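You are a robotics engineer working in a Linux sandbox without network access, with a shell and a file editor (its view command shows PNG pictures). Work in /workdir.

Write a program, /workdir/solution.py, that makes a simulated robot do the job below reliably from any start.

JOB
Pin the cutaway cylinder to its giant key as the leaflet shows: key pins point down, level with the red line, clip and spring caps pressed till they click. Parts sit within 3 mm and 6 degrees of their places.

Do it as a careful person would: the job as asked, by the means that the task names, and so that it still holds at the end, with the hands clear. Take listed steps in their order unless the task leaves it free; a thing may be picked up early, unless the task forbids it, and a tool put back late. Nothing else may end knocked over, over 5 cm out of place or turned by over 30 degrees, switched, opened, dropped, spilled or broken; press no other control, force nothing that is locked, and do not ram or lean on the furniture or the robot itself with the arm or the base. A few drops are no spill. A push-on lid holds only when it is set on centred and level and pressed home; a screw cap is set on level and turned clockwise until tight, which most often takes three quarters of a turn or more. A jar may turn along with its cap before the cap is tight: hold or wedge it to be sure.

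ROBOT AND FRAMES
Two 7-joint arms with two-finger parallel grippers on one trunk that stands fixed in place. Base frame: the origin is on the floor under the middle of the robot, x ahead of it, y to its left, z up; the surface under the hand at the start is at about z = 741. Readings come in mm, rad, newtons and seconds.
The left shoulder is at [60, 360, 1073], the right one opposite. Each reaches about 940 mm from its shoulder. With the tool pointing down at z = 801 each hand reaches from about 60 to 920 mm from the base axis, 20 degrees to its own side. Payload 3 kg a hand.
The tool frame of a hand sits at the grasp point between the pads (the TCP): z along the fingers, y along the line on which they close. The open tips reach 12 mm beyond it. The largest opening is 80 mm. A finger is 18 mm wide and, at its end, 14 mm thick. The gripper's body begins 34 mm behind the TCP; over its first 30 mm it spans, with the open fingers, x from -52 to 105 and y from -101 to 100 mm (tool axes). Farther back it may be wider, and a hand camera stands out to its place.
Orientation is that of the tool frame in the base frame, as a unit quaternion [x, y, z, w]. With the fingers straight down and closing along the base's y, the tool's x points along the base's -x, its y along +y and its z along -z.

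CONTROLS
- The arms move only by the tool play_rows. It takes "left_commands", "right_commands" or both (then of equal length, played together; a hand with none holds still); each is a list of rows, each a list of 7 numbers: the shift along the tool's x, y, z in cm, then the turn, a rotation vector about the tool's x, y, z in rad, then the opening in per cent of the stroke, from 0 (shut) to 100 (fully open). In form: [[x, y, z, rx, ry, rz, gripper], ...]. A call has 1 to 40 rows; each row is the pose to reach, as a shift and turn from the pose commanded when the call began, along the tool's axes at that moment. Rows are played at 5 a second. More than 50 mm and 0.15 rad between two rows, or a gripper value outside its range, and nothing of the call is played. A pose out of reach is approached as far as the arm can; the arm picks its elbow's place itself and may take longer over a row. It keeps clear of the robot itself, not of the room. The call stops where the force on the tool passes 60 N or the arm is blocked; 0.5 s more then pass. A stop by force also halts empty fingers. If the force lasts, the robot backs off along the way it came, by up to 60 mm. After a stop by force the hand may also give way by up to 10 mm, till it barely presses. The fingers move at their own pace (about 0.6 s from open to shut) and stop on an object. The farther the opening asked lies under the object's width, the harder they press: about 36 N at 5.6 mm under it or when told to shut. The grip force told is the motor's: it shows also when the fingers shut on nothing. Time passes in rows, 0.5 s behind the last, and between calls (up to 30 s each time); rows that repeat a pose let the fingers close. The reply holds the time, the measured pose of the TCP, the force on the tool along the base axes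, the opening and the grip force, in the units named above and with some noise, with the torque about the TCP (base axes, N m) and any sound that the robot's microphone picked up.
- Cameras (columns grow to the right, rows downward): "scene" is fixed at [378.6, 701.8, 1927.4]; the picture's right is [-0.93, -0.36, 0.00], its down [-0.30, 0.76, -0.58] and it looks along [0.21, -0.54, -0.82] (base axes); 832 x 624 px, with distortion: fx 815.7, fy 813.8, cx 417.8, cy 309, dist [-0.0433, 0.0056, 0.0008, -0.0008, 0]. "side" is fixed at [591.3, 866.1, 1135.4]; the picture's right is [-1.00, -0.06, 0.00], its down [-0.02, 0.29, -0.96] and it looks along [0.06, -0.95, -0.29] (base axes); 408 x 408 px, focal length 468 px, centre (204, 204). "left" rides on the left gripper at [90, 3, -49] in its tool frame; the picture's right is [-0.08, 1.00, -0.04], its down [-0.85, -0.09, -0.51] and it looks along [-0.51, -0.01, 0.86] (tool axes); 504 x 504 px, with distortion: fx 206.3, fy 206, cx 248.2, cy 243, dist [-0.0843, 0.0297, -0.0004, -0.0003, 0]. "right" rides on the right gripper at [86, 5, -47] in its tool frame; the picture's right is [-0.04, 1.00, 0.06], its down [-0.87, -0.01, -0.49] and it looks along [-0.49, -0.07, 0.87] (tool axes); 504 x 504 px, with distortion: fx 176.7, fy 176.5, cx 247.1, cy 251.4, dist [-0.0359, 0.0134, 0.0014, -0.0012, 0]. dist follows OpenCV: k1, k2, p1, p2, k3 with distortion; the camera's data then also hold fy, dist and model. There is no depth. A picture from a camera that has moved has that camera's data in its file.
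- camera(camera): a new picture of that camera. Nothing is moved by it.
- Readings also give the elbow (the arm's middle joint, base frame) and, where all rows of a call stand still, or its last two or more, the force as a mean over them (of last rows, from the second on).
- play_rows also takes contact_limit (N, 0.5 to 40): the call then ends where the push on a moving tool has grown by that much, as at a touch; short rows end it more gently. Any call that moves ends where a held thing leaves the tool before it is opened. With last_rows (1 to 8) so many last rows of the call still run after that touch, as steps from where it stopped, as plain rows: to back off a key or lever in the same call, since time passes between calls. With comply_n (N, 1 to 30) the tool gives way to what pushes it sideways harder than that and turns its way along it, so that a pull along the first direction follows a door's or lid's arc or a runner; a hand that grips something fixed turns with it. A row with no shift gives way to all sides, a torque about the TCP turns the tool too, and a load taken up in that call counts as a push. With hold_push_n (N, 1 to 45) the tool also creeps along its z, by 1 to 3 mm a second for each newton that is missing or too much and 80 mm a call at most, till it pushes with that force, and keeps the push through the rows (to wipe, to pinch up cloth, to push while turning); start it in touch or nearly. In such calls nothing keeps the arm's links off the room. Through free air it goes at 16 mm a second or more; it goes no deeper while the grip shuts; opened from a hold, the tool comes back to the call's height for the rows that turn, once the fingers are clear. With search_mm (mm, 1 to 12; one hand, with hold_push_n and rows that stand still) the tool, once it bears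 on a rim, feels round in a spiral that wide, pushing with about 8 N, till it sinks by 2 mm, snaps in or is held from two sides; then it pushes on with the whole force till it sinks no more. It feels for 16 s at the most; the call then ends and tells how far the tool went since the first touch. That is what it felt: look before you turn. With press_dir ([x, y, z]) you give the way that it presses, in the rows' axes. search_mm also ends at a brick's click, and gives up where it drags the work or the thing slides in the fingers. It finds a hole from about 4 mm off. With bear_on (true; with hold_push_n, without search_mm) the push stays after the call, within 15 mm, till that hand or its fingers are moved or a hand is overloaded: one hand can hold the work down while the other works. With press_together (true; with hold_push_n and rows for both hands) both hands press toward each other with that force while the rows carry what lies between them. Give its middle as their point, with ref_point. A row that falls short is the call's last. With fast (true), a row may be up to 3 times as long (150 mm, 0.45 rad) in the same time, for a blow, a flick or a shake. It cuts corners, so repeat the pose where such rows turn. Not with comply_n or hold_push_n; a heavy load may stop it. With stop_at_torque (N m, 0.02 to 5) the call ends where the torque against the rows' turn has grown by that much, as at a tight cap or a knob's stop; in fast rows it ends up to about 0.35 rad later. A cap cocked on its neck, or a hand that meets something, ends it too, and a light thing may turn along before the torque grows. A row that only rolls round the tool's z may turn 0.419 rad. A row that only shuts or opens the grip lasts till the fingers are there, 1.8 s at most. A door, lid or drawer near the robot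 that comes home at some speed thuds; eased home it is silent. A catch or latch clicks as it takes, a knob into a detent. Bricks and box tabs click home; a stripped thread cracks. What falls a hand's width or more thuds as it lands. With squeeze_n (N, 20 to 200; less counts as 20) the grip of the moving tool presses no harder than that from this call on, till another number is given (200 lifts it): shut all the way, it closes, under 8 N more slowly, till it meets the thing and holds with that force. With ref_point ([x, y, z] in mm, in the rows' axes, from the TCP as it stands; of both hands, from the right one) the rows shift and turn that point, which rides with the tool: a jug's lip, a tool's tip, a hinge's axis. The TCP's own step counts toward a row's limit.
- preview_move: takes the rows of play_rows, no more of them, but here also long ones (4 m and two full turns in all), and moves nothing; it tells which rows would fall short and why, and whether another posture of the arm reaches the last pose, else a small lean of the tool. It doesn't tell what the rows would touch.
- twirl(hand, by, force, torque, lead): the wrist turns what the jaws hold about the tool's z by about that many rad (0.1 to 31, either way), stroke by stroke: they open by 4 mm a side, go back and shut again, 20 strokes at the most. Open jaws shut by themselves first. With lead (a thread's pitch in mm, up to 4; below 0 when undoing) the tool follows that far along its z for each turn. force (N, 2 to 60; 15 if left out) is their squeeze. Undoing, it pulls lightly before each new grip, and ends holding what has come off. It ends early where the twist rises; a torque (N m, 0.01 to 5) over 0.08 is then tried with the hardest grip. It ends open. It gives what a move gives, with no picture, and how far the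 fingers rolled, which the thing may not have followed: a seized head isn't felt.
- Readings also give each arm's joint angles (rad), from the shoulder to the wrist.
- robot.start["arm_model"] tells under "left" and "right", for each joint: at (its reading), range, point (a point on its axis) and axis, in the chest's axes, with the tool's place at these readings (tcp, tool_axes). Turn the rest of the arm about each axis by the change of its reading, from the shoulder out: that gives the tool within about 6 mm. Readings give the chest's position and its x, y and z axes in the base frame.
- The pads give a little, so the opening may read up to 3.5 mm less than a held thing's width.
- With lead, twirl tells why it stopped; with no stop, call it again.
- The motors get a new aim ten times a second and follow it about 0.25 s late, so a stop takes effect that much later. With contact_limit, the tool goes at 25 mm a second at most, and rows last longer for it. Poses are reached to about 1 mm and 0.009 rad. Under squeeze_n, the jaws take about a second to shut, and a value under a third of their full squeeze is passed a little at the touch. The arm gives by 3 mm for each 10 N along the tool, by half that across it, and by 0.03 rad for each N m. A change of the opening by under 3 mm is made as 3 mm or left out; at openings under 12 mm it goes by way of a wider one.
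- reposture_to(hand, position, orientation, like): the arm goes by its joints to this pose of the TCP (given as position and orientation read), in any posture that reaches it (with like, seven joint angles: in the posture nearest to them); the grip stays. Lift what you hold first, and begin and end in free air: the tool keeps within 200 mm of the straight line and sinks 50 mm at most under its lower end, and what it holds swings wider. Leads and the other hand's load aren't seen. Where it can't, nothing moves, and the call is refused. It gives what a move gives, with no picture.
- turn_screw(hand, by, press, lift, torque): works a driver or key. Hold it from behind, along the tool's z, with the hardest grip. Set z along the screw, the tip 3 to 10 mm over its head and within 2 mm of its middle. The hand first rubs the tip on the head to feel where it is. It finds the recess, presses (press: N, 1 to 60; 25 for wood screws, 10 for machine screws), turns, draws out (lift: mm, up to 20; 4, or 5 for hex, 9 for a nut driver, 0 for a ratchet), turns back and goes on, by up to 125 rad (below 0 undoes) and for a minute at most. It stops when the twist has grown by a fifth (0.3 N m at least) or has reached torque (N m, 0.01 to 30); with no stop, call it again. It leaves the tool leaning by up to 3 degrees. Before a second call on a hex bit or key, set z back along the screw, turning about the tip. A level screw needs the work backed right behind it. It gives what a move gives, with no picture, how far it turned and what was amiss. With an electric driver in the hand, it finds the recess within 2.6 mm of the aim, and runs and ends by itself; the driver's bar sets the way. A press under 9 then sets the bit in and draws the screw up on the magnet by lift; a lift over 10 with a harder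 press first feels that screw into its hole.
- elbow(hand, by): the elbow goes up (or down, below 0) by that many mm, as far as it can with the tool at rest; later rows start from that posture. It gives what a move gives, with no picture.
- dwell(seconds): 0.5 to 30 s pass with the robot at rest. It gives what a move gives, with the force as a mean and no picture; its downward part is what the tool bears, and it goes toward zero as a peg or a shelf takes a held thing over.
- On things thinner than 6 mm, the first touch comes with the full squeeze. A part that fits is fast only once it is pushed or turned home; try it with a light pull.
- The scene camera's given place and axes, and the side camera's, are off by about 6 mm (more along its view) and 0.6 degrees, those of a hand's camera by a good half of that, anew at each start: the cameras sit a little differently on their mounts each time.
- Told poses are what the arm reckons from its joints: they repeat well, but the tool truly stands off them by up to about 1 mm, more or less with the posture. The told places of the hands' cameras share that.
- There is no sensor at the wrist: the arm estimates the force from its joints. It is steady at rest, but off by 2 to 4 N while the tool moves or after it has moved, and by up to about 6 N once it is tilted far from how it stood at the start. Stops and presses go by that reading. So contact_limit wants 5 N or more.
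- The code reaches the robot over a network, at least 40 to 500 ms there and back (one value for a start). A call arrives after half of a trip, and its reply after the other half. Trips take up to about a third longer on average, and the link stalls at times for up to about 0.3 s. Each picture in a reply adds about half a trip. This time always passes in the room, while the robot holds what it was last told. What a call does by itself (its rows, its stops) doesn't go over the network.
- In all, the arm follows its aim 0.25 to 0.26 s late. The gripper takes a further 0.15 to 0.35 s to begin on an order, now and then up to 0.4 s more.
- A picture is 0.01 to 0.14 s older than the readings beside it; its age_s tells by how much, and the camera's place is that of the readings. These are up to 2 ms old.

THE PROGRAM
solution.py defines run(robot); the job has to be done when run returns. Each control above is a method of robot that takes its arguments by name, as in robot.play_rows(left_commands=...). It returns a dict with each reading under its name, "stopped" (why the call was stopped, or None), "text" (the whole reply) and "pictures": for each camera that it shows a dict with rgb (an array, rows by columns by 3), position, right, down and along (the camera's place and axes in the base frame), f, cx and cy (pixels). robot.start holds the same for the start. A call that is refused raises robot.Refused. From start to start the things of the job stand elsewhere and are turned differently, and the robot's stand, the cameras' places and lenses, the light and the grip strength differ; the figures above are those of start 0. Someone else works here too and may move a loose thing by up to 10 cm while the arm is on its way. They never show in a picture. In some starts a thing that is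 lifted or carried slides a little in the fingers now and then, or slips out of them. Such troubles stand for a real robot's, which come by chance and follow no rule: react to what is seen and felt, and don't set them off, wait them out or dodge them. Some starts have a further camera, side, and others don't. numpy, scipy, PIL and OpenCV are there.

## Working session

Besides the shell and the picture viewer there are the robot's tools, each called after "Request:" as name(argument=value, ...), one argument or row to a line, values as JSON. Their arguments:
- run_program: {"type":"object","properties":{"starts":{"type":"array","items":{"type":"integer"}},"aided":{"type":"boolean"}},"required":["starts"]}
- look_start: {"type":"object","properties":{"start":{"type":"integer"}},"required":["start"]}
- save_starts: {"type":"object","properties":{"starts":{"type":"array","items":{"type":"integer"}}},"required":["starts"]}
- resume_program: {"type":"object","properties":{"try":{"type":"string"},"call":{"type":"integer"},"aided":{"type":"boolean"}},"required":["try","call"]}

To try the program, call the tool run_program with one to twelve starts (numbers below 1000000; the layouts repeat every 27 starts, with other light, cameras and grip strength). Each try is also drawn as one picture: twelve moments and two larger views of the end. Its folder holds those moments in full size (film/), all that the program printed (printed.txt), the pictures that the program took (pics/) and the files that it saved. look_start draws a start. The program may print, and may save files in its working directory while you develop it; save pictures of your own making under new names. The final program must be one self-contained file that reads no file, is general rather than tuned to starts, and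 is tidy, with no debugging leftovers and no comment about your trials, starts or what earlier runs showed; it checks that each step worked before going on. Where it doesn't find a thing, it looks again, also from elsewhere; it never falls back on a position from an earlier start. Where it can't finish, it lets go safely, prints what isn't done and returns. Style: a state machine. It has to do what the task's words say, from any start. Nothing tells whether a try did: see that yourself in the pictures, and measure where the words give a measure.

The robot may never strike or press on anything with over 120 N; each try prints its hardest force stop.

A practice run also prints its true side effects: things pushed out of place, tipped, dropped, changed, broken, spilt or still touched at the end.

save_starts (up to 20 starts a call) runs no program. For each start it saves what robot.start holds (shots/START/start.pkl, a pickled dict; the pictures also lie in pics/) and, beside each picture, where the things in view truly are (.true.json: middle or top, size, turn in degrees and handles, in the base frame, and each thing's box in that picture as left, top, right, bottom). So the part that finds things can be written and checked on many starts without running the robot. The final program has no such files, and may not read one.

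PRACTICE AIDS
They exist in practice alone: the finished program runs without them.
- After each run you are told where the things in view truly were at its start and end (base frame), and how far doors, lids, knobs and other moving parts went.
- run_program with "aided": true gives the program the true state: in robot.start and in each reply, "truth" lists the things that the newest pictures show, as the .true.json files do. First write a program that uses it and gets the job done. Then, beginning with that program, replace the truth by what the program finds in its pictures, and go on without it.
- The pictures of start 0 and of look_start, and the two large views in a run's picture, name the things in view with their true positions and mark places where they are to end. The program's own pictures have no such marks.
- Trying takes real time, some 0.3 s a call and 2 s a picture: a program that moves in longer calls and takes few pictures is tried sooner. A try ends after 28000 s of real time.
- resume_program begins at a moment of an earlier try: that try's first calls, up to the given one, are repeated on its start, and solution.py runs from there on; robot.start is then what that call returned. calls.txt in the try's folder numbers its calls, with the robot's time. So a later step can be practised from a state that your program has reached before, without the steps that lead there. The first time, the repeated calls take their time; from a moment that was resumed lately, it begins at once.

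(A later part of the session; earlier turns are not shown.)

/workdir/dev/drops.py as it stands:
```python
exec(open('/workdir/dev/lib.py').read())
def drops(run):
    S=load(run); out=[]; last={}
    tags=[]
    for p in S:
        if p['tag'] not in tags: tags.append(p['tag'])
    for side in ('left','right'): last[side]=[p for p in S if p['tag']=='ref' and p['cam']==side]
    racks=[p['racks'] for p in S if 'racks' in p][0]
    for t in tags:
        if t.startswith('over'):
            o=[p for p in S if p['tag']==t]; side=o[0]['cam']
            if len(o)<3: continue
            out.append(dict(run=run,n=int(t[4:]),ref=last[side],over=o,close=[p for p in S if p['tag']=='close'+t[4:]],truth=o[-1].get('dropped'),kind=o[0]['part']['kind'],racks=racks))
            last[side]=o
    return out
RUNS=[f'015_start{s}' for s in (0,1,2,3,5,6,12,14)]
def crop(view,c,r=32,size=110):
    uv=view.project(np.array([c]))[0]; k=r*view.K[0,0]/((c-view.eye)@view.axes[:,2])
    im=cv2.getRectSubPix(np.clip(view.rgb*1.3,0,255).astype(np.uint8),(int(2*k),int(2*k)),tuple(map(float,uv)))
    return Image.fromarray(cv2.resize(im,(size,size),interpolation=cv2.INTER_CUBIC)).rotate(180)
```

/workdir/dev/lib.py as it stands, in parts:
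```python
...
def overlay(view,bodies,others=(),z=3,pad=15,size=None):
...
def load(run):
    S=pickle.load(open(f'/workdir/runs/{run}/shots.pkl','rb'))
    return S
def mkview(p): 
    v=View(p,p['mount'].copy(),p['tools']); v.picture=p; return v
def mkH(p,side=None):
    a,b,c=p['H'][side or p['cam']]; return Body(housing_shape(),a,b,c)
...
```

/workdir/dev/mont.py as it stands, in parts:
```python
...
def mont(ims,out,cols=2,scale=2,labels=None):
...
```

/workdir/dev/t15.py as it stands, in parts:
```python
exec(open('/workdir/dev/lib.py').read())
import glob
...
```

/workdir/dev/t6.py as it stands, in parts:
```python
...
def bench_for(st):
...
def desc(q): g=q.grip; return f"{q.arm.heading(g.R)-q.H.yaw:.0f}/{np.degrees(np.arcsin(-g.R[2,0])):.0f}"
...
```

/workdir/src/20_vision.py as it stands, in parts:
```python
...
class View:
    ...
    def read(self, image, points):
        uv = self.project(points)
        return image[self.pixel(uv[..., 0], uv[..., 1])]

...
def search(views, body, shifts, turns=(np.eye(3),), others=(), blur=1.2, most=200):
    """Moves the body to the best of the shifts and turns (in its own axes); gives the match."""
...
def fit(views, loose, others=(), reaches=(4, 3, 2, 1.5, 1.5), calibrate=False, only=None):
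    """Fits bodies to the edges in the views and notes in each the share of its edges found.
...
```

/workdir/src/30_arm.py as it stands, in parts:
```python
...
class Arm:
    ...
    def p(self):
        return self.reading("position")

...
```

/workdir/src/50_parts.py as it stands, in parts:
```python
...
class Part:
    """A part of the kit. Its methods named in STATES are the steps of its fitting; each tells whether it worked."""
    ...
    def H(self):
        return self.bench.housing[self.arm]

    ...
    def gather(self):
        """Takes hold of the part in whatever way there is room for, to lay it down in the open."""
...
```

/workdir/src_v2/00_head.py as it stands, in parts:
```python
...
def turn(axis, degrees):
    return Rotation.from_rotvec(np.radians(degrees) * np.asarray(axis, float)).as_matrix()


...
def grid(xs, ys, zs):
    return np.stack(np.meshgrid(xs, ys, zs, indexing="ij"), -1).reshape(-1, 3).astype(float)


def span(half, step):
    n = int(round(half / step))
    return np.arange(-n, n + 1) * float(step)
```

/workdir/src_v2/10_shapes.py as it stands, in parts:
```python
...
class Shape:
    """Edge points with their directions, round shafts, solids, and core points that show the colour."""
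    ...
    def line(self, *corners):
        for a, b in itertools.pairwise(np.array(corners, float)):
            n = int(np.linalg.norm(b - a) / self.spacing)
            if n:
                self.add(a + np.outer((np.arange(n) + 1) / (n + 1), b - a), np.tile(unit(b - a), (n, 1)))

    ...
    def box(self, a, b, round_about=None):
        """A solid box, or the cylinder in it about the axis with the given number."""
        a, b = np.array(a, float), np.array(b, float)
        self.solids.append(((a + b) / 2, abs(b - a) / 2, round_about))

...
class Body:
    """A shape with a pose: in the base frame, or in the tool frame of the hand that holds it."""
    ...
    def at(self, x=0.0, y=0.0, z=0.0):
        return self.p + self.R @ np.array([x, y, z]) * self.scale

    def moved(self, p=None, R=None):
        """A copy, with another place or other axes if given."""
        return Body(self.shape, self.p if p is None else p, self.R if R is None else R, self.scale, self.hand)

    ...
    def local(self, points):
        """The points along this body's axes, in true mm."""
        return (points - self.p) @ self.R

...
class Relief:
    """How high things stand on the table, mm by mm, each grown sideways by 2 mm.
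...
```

View /workdir/v/m.png

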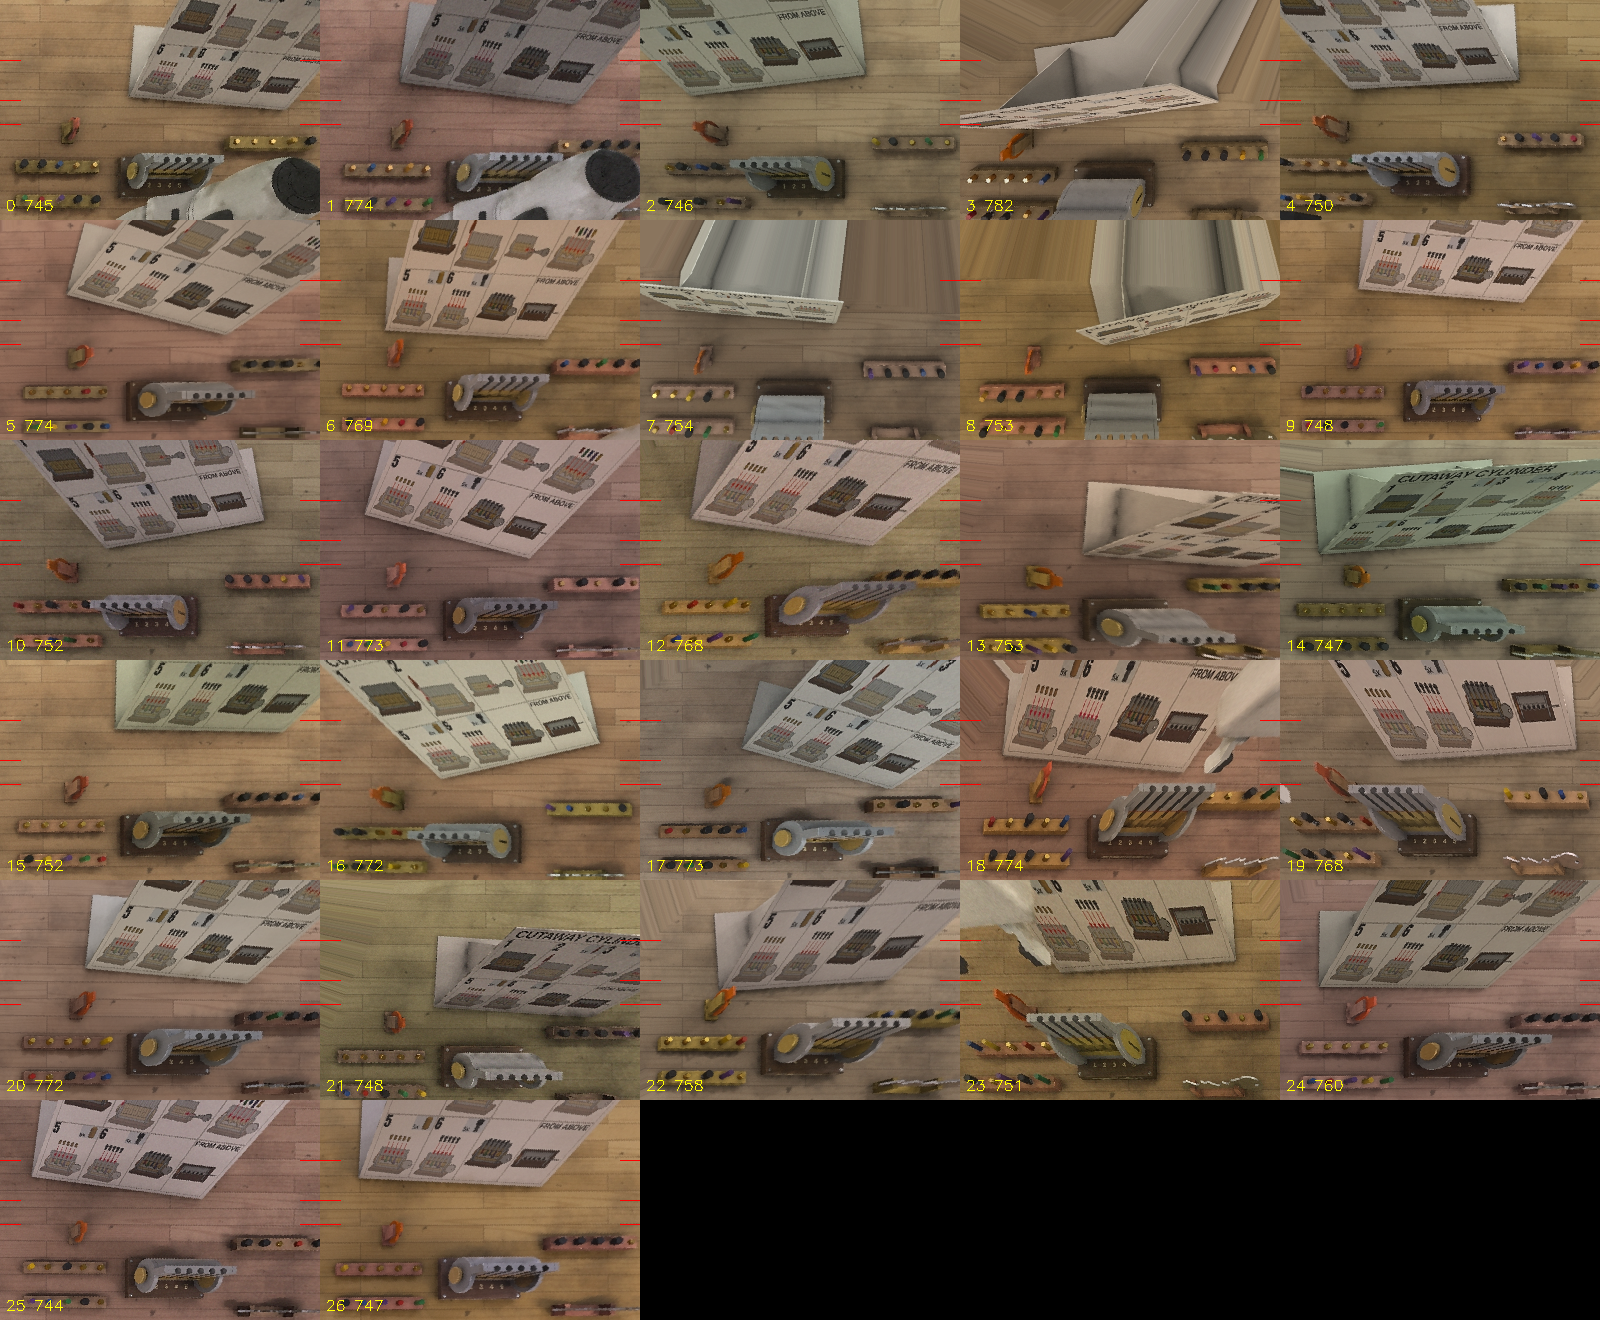

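```bash
cd /workdir && cat > dev/t25.py <<'E'
exec(open('/workdir/dev/t6.py').read().split("if __name__")[0])
import sys
st=int(sys.argv[1]); b=bench_for(st); q=[p for p in b.parts if p.kind=='cap'][0]; q.arm=b.right; q.bore=0
Part.pick=lambda s:True
for leaf in (138,200,400):
    Part.relief=lambda self,arm,leaflet,leaf=leaf: Relief(self.bench.housing[arm],[*self.bench.fixtures,*[p.body for p in self.bench.parts if p is not self]],leaf)
    for x in (70,95,120):
        o=[]
        for y in (-20,-68,-110):
            R=q.H.R@turn(Z,40)@turn(Y,90); q.body=q.body.moved(q.H.p+q.H.R@[x,y,9]+6*R[:,2],R)
            o.append(desc(q) if q.gather() else '-')
        print(leaf,x,o,flush=True)
E
(timeout 500 python3 dev/t25.py 5 > /tmp/a5 2>&1 &) ; timeout 500 python3 dev/t25.py 9; sleep 5; echo; cat /tmp/a5
```

```text
138 70 ['-', '-', '-16/5']
138 95 ['-', '-', '-']
138 120 ['-', '-', '10/22']
200 70 ['-', '-', '166/-10']
200 95 ['-', '-', '182/-20']
200 120 ['-', '-', '186/-31']
400 70 ['-', '-', '166/-10']
400 95 ['-', '-', '181/-20']
400 120 ['-', '-', '186/-32']

138 70 ['-', '-', '136/2']
138 95 ['-', '-', '14/13']
138 120 ['-', '-', '12/21']
200 70 ['-', '184/-11', '167/-5']
200 95 ['-', '186/-19', '187/-14']
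200 120 ['-', '190/-30', '196/-24']
400 70 ['-', '184/-11', '167/-5']
400 95 ['-', '186/-18', '187/-14']
400 120 ['-', '190/-30', '196/-24']
```

```bash
cd /workdir && ls runs | grep -E "start1[0-9][0-9]$" | tr '\n' ' '; echo; for r in $(ls -d runs/*start1[0-9][0-9]); do W=210 python3 dev/rec.py $r 2>/dev/null | awk 'NR==1{h=$0;next}{if(h){print h;h=""}print}'; done | cut -c1-215
```

```text
014_start100 014_start101 014_start102 014_start103 014_start104 014_start105 014_start106 014_start107 017_start108 017_start109 017_start110 017_start111 018_start108 019_start108 024_start112 024_start113 024_start114 024_start115 024_start116 024_start117 024_start118 024_start119 027_start120 027_start121 027_start122 027_start123 027_start124 027_start125 027_start126 027_start127 027_start128 027_start129 028_start121 028_start122 029_start130 029_start131 029_start132 029_start133 029_start134 029_start135 029_start136 029_start137 029_start138 029_start139 029_start140 029_start141 030_start139 030_start140 030_start141 030_start142 030_start143 030_start144 030_start145 030_start146 030_start147 030_start148 030_start149 030_start150 
## runs/014_start100
* yellow r ODD-left S:pick
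* driver r ODD-left S:align
* driver r F:pick
* driver r F:pick
* driver r F:pick
## runs/014_start102
* spring l ODD-left S:align
* spring l F:locate F:seek
## runs/017_start108
* spring l ODD-reach g-0/3 G0.86/0.81 e e
* spring l ODD-reach g-0/3 G0.82/0.86 e
* spring l ODD-reach g-0/3 G0.82/0.80 e e e e e e e e e e ODD-reach
## runs/017_start110
* spring l ODD-reach g0/3 G0.66/0.65 e
* spring l ODD-reach g0/3 G0.74/0.75 e e
* spring l ODD-reach g0/5 G0.72/0.74 e e ODD-reach
## runs/017_start111
* driver l g0/13 ODD-left S:align SEEK@68 i(24,294,19 z0.6)0.39 i(110,312,6 z0.1)0.55 F:plan F:gather SEEK@77 ODD-reach ODD-reach ODD ODD-reach ODD i(110,312,6 z0.1)0.00 ODD i(23,233,19 z0.0)0.33 i(111,312,5 z-0.0)0
## runs/024_start112
* driver l g0/3 ODD-left S:align SEEK@64 i(24,206,16 z0.6)0.17 i(24,105,4 z-0.1)0.54 F:plan F:gather SEEK@73 i(23,105,7 z0.2)0.54 i(23,105,5 z-0.0)0.55 F:plan F:gather SEEK@82 i(25,106,6 z0.3)0.50 i(23,105,6 z-0.1)0
## runs/024_start119
* clip  G0.86/0.89 ODD
## runs/027_start121
* clip  G0.86/0.86 F:press SEEK@28 i(10,83,68 z0.6)0.65 F:plan F:gather SEEK@31 i(9,84,68 z0.6)0.64 F:plan F:gather SEEK@34 i(9,83,67 z0.6)0.65 F:plan F:gather SEEK@37 i(9,83,68 z0.6)0.64 i(9,84,68 z0.6)0.64 F:plan 
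## runs/027_start125
* spring l g0/15 ODD-left S:align SEEK@92 i(28,251,18 z0.1)0.31 i(24,113,6 z-1.0)0.68 F:plan g-93/28 LAY_DOWN@101 SEEK@101 ODD-reach i(-159,25,9 z0.1)0.73 F:plan g-97/0 LAY_DOWN@104 SEEK@104 i(-144,23,11 z0.2)0.68 g
## runs/029_start135
* red l g0/3 ODD-left S:align SEEK@44 i(-59,288,24 z-0.9)0.17 i(-2,136,7 z-0.1)0.59 F:plan g-109/14 LAY_DOWN@53 SEEK@53 i(-147,26,6 z-0.1)0.62 g-206/-50 G0.88/0.82 e
## runs/029_start139
* key  ODD-left G0.47/0.49 ODD S:insert SEEK@34 F:seek
## runs/029_start140
* driver l g0/13 ODD-left S:align SEEK@72 i(26,334,15 z1.0)0.53 i(-62,292,21 z0.5)0.34 i(-57,334,21 z0.8)0.28 i(27,248,12 z0.9)0.32 i(27,205,12 z0.9)0.32 i(-79,-206,30 z1.0)0.41 i(-79,-226,16 z0.1)0.40 i(-84,-217,8 
## runs/029_start141
* driver l g35/5 ODD-left S:align SEEK@56 i(11,164,5 z0.0)0.25 i(96,147,12 z0.2)0.24 i(-83,-252,13 z-0.0)0.22 i(98,140,9 z0.1)0.31 i(-90,-226,18 z0.0)0.28 i(-84,-225,13 z0.3)0.23 i(-85,-226,17 z0.2)0.24 i(-76,-282,2
## runs/030_start140
* driver l g-0/9 ODD-left S:align SEEK@78 i(24,292,17 z0.6)0.33 i(-35,330,6 z0.1)0.51 F:plan g-179/-0 LAY_DOWN@88 SEEK@88 i(-153,25,6 z-0.0)0.62 g-163/-51 G0.70/0.75 e
* driver l g-0/13 ODD-left S:align SEEK@95 i(26,315,24 z1.0)0.67 g-0/13 G0.80/0.80 e
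* spring r g0/3 ODD-left S:align SEEK@106 i(91,-271,19 z-0.2)0.41 i(95,-68,9 z0.1)0.68 F:plan F:gather SEEK@116 i(95,-68,9 z0.1)0.68 F:plan F:gather SEEK@119 i(95,-69,9 z0.1)0.68 F:plan F:gather SEEK@122 i(95,-68,9 
```

```bash
cd /workdir && cp -r src src_v3 && cat dev/lib.py dev/mont.py; python3 - <<'E'
import pickle
S=pickle.load(open('runs/030_start140/shots.pkl','rb'))
for i,s in enumerate(S[:28]): print(i,s['cam'],s['tag'])
E
python3 dev/mont.py runs/030_start140 "[0,1,3,8,19,23]" 3 1
```

```text
import sys,glob,pickle,json,time
sys.path.insert(0,'/workdir/dev')
for f in sorted(glob.glob('/workdir/src/*.py')): exec(compile(open(f).read(),f,'exec'))
from mont import mont
from PIL import Image, ImageDraw
np.set_printoptions(precision=2,suppress=True,linewidth=200)
def tool_of(p,start):
    cam=p['cam'];q=start['pictures'][cam]
    M=lambda p:np.array([p['right'],p['down'],p['along']]).T
    T=M(p)@M(q).T; u,_,vt=np.linalg.svd(T);T=u@vt
    return {cam:(p['position']+T@(np.array(start[cam+'_position'])-q['position']),T@Rotation.from_quat(start[cam+'_orientation']).as_matrix(),80.)}
def overlay(view,bodies,others=(),z=3,pad=15,size=None):
    pts=[]
    for b in bodies:
        P,W=view.edges(b); P=P[view.sees(P,[*bodies,*others],b)]; pts.append(view.project(P))
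    pts=np.vstack(pts)
    if not len(pts): return Image.new('RGB',(50,50))
    lo=np.maximum(pts.min(0).astype(int)-pad,0);hi=pts.max(0).astype(int)+pad
    im=np.clip(view.rgb[lo[1]:hi[1],lo[0]:hi[0]]*1.3,0,255).astype(np.uint8)
    if size: z=min(size[0]/im.shape[1],size[1]/im.shape[0])
    im=Image.fromarray(cv2.resize(im,None,fx=z,fy=z,interpolation=cv2.INTER_CUBIC));d=ImageDraw.Draw(im)
    for u,v in (pts-lo+.5)*z-.5: d.rectangle([round(u-.5),round(v-.5),round(u+.5),round(v+.5)],fill=(0,255,255))
    return im.rotate(180) if view.rgb.shape[0]==584 else im
def ortho(view,o,eu,ev,ur,vr,res=5,grid=10,gain=1.3):
    import geo
    class C: rgb=view.rgb; proj=staticmethod(view.project)
    return geo.ortho(C,o,eu,ev,ur,vr,res,grid,gain)
def truth(s):
    seen={}
    for f in glob.glob(f'/workdir/shots/{s%27}/pics/*.true.json'):
        for t in json.load(open(f))['things']: seen[(t['name'],tuple(t['centre']))]=t
    return list(seen.values())
def load(run):
    S=pickle.load(open(f'/workdir/runs/{run}/shots.pkl','rb'))
    return S
def mkview(p): 
    v=View(p,p['mount'].copy(),p['tools']); v.picture=p; return v
def mkH(p,side=None):
    a,b,c=p['H'][side or p['cam']]; return Body(housing_shape(),a,b,c)
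def shape_of(kind): return clip_shape() if kind=='clip' else key_shape(('red','green','blue','purple','yellow')) if kind=='key' else pin_shape(kind)
def mkheld(p):
    q=p['part']; return Body(shape_of(q['kind']),*q['held'],p['H'][q['side']][2],q['side'])
import sys,pickle,numpy as np
from PIL import Image, ImageDraw
def mont(ims,out,cols=2,scale=2,labels=None):
    ims=[Image.fromarray(i) if isinstance(i,np.ndarray) else i for i in ims]
    ims=[i.resize((int(i.width*scale),int(i.height*scale)),Image.BICUBIC) for i in ims]
    w=max(i.width for i in ims);h=max(i.height for i in ims)
    W=Image.new('RGB',(w*min(cols,len(ims)),h*((len(ims)+cols-1)//cols)))
    for k,i in enumerate(ims):
        W.paste(i,(w*(k%cols),h*(k//cols)))
        if labels: ImageDraw.Draw(W).text((w*(k%cols)+3,h*(k//cols)+3),str(labels[k]),fill=(255,255,0))
    W.save(out)
if __name__=='__main__':
    S=pickle.load(open(sys.argv[1]+'/shots.pkl','rb'))
    idx=eval(sys.argv[2]); cols=int(sys.argv[3]); sc=float(sys.argv[4])
    ims=[S[i]['rgb'][::-1,::-1][60:] if S[i]['cam'] in('left','right') else S[i]['rgb'] for i in idx]
    if len(sys.argv)>5:
        x0,y0,x1,y1=eval(sys.argv[5]); ims=[i[y0:y1,x0:x1] for i in ims]
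    mont([np.ascontiguousarray(i) for i in ims],'v/m.png',cols,sc,[f"{i} {S[i]['tag']}" for i in idx])
0 right find_housing/survey/note_state
1 right look_from/calibrate/find_housing
2 right look_from/calibrate/find_housing
3 right look_from/calibrate/find_housing
4 right look_from/calibrate/find_housing
5 right look_from/calibrate/find_housing
6 right look_from/find_rack/survey
7 right look_from/find_rack/survey
8 left find_housing/survey/note_state
9 left look_from/calibrate/find_housing
10 left look_from/calibrate/find_housing
11 left look_from/calibrate/find_housing
12 left look_from/calibrate/find_housing
13 left look_from/calibrate/find_housing
14 left look_from/find_rack/survey
15 left look_from/find_rack/survey
16 left look_from/find_rack/survey
17 left look_from/find_rack/survey
18 left look_from/overview/record
19 left look_from/overview/record
20 left look_from/overview/record
21 left look_from/overview/record
22 right look_from/overview/record
23 right look_from/overview/record
24 right look_from/overview/record
25 right look_from/overview/record
26 left look_from/locate/note_state
27 left look_from/locate/note_state
```

View /workdir/v/m.png

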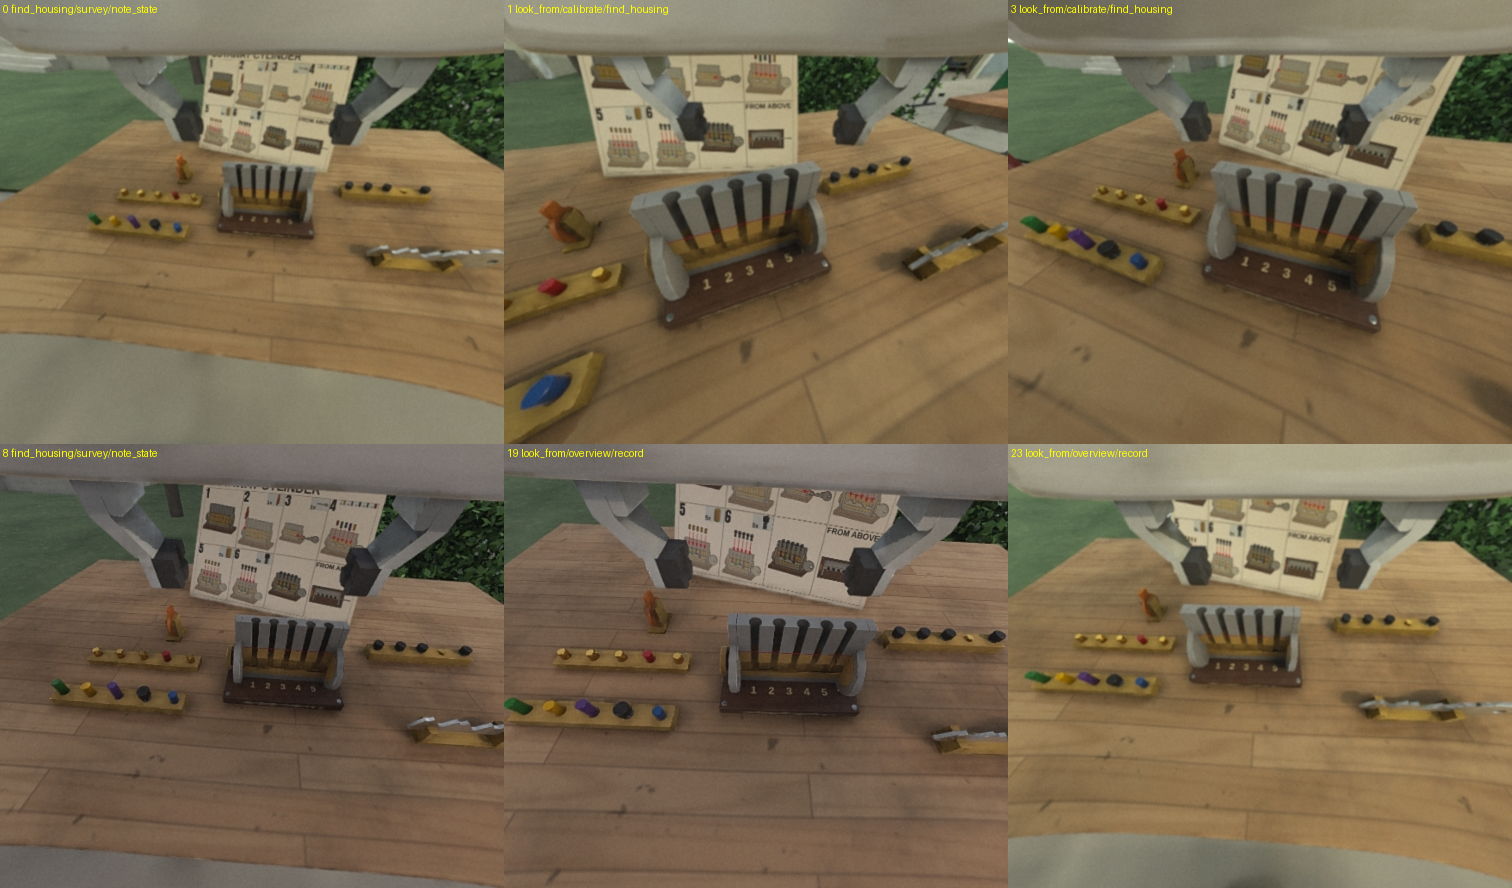

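```bash
cd /workdir && cat > dev/t26.py <<'E'
exec(open('/workdir/dev/lib.py').read())
def leaflet_shape(W=215,Hh=300):
    s=Shape(8.0); s.line((0,W,Hh),(0,W,0),(0,-W,0),(0,-W,Hh)); s.box((0.5,-W,0),(3,W,Hh)); return s
tiles=[]
for run in sys.argv[1:]:
    S=load(run); P=[p for p in S if 'overview' in p['tag']][:8]; V=[mkview(p) for p in P]; H=mkH(P[-1]); t=time.time()
    out=[]
    for sc in (0.94,1,1.06):
      for yaw in span(20,2):
        L=Body(leaflet_shape(),H.at(220,0,2),H.R@turn(Z,yaw)@turn(Y,15),sc)
        s=search(V,L,grid(span(80,5),span(150,6),[0])@H.R.T@L.R,blur=2,most=60); out.append((s,L))
    s,L=max(out,key=lambda o:o[0])
    fit(V,{L:(10,10,10,0,5,3,0.05)},[H],reaches=(6,4,3,2,1.5))
    print(run,f'{s:.2f} {L.support:.2f}',H.local(L.p),f'yaw {L.yaw-H.yaw:.1f} lean {np.degrees(np.arccos(L.R[2,2])):.1f} W {215*L.scale:.1f} rel {215*L.scale/H.scale:.1f} t {time.time()-t:.1f}',flush=True)
    tiles.append(overlay(V[1],[L],[H],size=(330,250)))
mont(tiles,'/workdir/v/m.png',4,1)
E
python3 dev/t26.py $(cd runs; ls -d 030*)
```

```text
030_start139 0.38 0.77 [225.35 -12.86   5.46] yaw 3.0 lean 19.8 W 201.8 rel 206.9 t 1.2
030_start140 0.39 0.75 [217.11  43.27   4.57] yaw -14.8 lean 17.8 W 206.0 rel 210.4 t 1.2
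030_start141 0.39 0.73 [168.57  46.16   2.98] yaw -2.4 lean 16.7 W 201.5 rel 206.5 t 1.2
030_start142 0.29 0.42 [203.29 100.27   5.7 ] yaw -3.2 lean 13.2 W 200.2 rel 204.3 t 1.2
030_start143 0.32 0.93 [ 182.78 -155.33    5.94] yaw 12.8 lean 29.9 W 204.8 rel 202.1 t 1.1
030_start144 0.27 0.66 [267.07  -5.37   4.37] yaw -4.6 lean 29.0 W 203.8 rel 206.0 t 1.2
030_start145 0.38 0.79 [205.99 -62.94   4.27] yaw 10.0 lean 22.0 W 201.5 rel 202.3 t 1.2
030_start146 0.37 0.74 [210.73  85.4    6.28] yaw -14.4 lean 16.5 W 214.0 rel 211.7 t 1.2
030_start147 0.32 0.43 [196.94  17.31   4.67] yaw -8.6 lean 14.8 W 202.7 rel 201.6 t 1.2
030_start148 0.27 0.51 [ 157.96 -107.59   -0.19] yaw -3.1 lean 18.9 W 198.1 rel 192.6 t 1.2
030_start149 0.39 0.45 [186.88  73.95   2.52] yaw 2.4 lean 17.2 W 227.1 rel 217.6 t 1.2
030_start150 0.28 0.50 [255.4  -93.92   3.56] yaw -0.5 lean 15.1 W 215.2 rel 209.2 t 1.1
```

View /workdir/v/m.png

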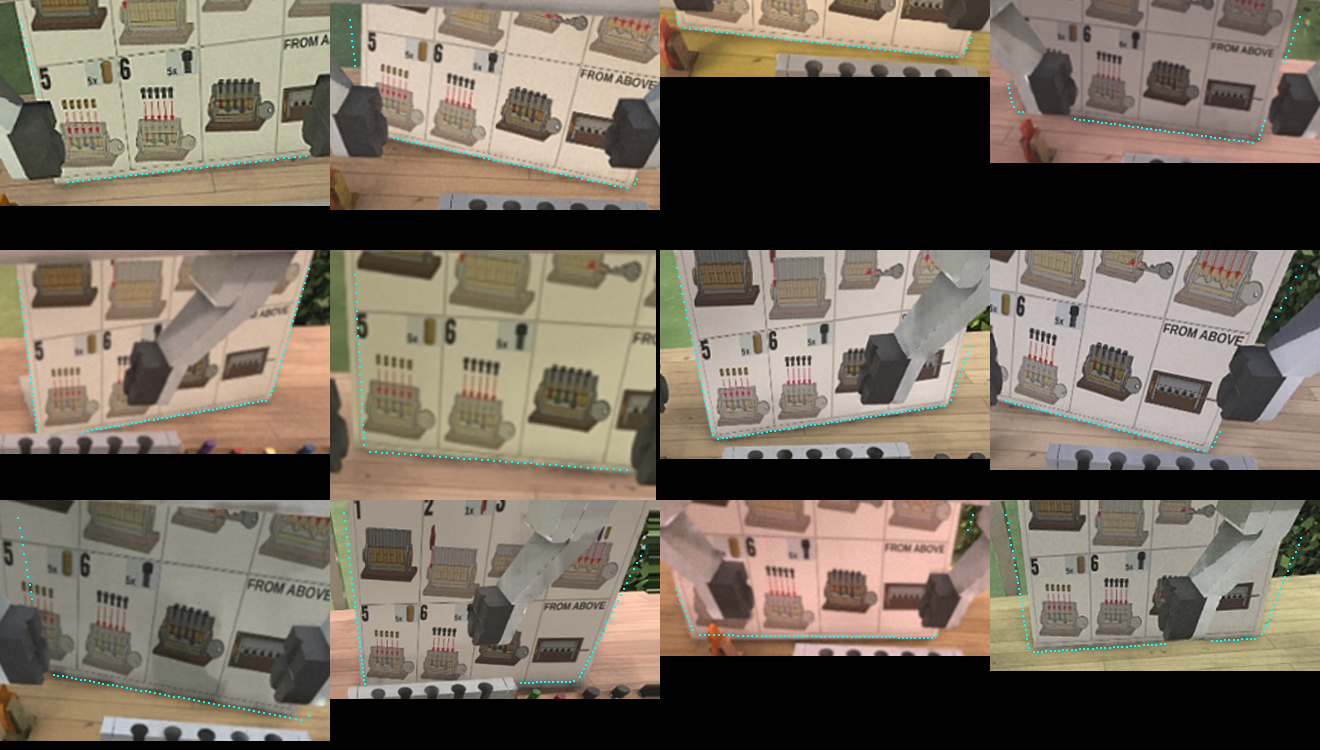

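```bash
cd /workdir && python3 - <<'E'
s=open('dev/t26.py').read()
s=s.replace("W=215","W=202").replace("215*","202*").replace("turn(Y,15)","turn(Y,30)").replace("(0.94,1,1.06)","(H.scale,)").replace("220,0,2","220,0,4")
open('dev/t26.py','w').write(s)
E
python3 dev/t26.py $(cd runs; ls -d 027* 029* 030*) | cut -c5-
```

```text
start120 0.36 0.78 [207.54  29.28   5.34] yaw -9.5 lean 30.0 W 203.0 rel 202.2 t 0.4
start121 0.56 0.91 [ 144.23 -105.51    4.14] yaw -5.0 lean 29.5 W 200.2 rel 194.3 t 0.6
start122 0.44 0.82 [181.97  54.7    6.42] yaw 3.6 lean 30.5 W 209.6 rel 200.5 t 0.4
start123 0.45 0.99 [ 261.57 -104.11    5.84] yaw -1.8 lean 30.8 W 210.5 rel 204.8 t 0.4
start124 0.59 0.91 [209.72 -95.15   5.26] yaw 12.4 lean 29.8 W 207.2 rel 205.1 t 0.4
start125 0.41 0.58 [181.74 -54.28   4.49] yaw -14.4 lean 30.8 W 202.6 rel 198.8 t 0.5
start126 0.38 0.51 [169.21  59.93   5.37] yaw -4.1 lean 29.6 W 198.0 rel 201.1 t 0.4
start127 0.43 0.87 [199.77 -88.18   6.57] yaw 3.3 lean 29.7 W 193.1 rel 197.7 t 0.4
start128 0.49 0.87 [192.32  -0.36   5.34] yaw -5.0 lean 29.8 W 198.1 rel 199.5 t 0.4
start129 0.29 0.56 [140.83 -90.2    3.98] yaw -1.4 lean 30.5 W 200.8 rel 195.5 t 0.4
start130 0.43 0.89 [172.87 -16.37   4.91] yaw 4.0 lean 30.0 W 205.1 rel 204.6 t 0.4
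start131 0.45 0.81 [218.07 -53.25  -0.14] yaw -0.4 lean 28.9 W 199.3 rel 204.2 t 0.4
start132 0.57 0.87 [173.17  96.06   5.88] yaw -1.0 lean 31.2 W 207.0 rel 205.0 t 0.4
start133 0.46 0.90 [223.74 102.27   7.27] yaw -6.9 lean 31.0 W 200.2 rel 202.3 t 0.4
start134 0.36 0.81 [239.8   47.76   7.21] yaw -2.4 lean 29.0 W 208.4 rel 203.5 t 0.4
start135 0.45 0.88 [ 186.75 -127.28    5.45] yaw -4.7 lean 30.2 W 196.6 rel 196.8 t 0.6
start136 0.35 0.83 [224.12   9.11   6.57] yaw -7.1 lean 30.0 W 207.8 rel 202.1 t 0.4
start137 0.38 0.84 [241.67  48.7    5.46] yaw 6.7 lean 29.9 W 201.1 rel 203.7 t 0.4
start138 0.41 0.83 [169.92 -50.74   6.64] yaw 8.2 lean 29.8 W 207.4 rel 204.6 t 0.4
start139 0.46 0.73 [224.44 -17.12   5.05] yaw 2.9 lean 30.3 W 196.5 rel 200.6 t 0.4
start140 0.44 0.89 [214.72  33.69   4.87] yaw -15.3 lean 31.4 W 200.8 rel 204.3 t 0.5
start141 0.53 0.87 [167.19  37.38   5.95] yaw -2.8 lean 29.3 W 197.1 rel 202.4 t 0.6
start139 0.39 0.80 [225.49 -10.78   5.  ] yaw 3.2 lean 29.5 W 200.8 rel 205.8 t 0.5
start140 0.43 0.90 [214.02  37.94   5.97] yaw -14.0 lean 30.3 W 201.5 rel 205.9 t 0.6
start141 0.45 0.87 [167.51  39.57   3.92] yaw -2.3 lean 29.1 W 198.2 rel 203.2 t 0.6
start142 0.37 0.70 [206.13  93.91   3.63] yaw -4.5 lean 30.2 W 197.9 rel 202.0 t 0.6
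start143 0.35 0.90 [ 182.72 -155.24    5.94] yaw 12.8 lean 30.0 W 204.9 rel 202.3 t 0.6
start144 0.27 0.87 [265.4   -4.14   6.59] yaw -4.0 lean 30.4 W 202.6 rel 204.8 t 0.5
start145 0.47 0.92 [205.76 -62.22   4.36] yaw 10.0 lean 30.3 W 202.4 rel 203.3 t 0.6
start146 0.40 0.82 [209.72  79.55   5.71] yaw -15.3 lean 31.5 W 208.4 rel 206.1 t 0.6
start147 0.36 0.57 [198.45  34.95   4.86] yaw -6.7 lean 29.7 W 204.9 rel 203.8 t 0.6
start148 0.28 0.48 [ 154.09 -111.98    1.13] yaw -2.3 lean 28.8 W 206.4 rel 200.7 t 0.6
start149 0.39 0.60 [179.81  63.59   7.43] yaw 4.7 lean 27.8 W 214.5 rel 205.5 t 0.6
start150 0.33 0.81 [261.43 -98.39   7.59] yaw -0.9 lean 31.8 W 211.3 rel 205.4 t 0.6
```

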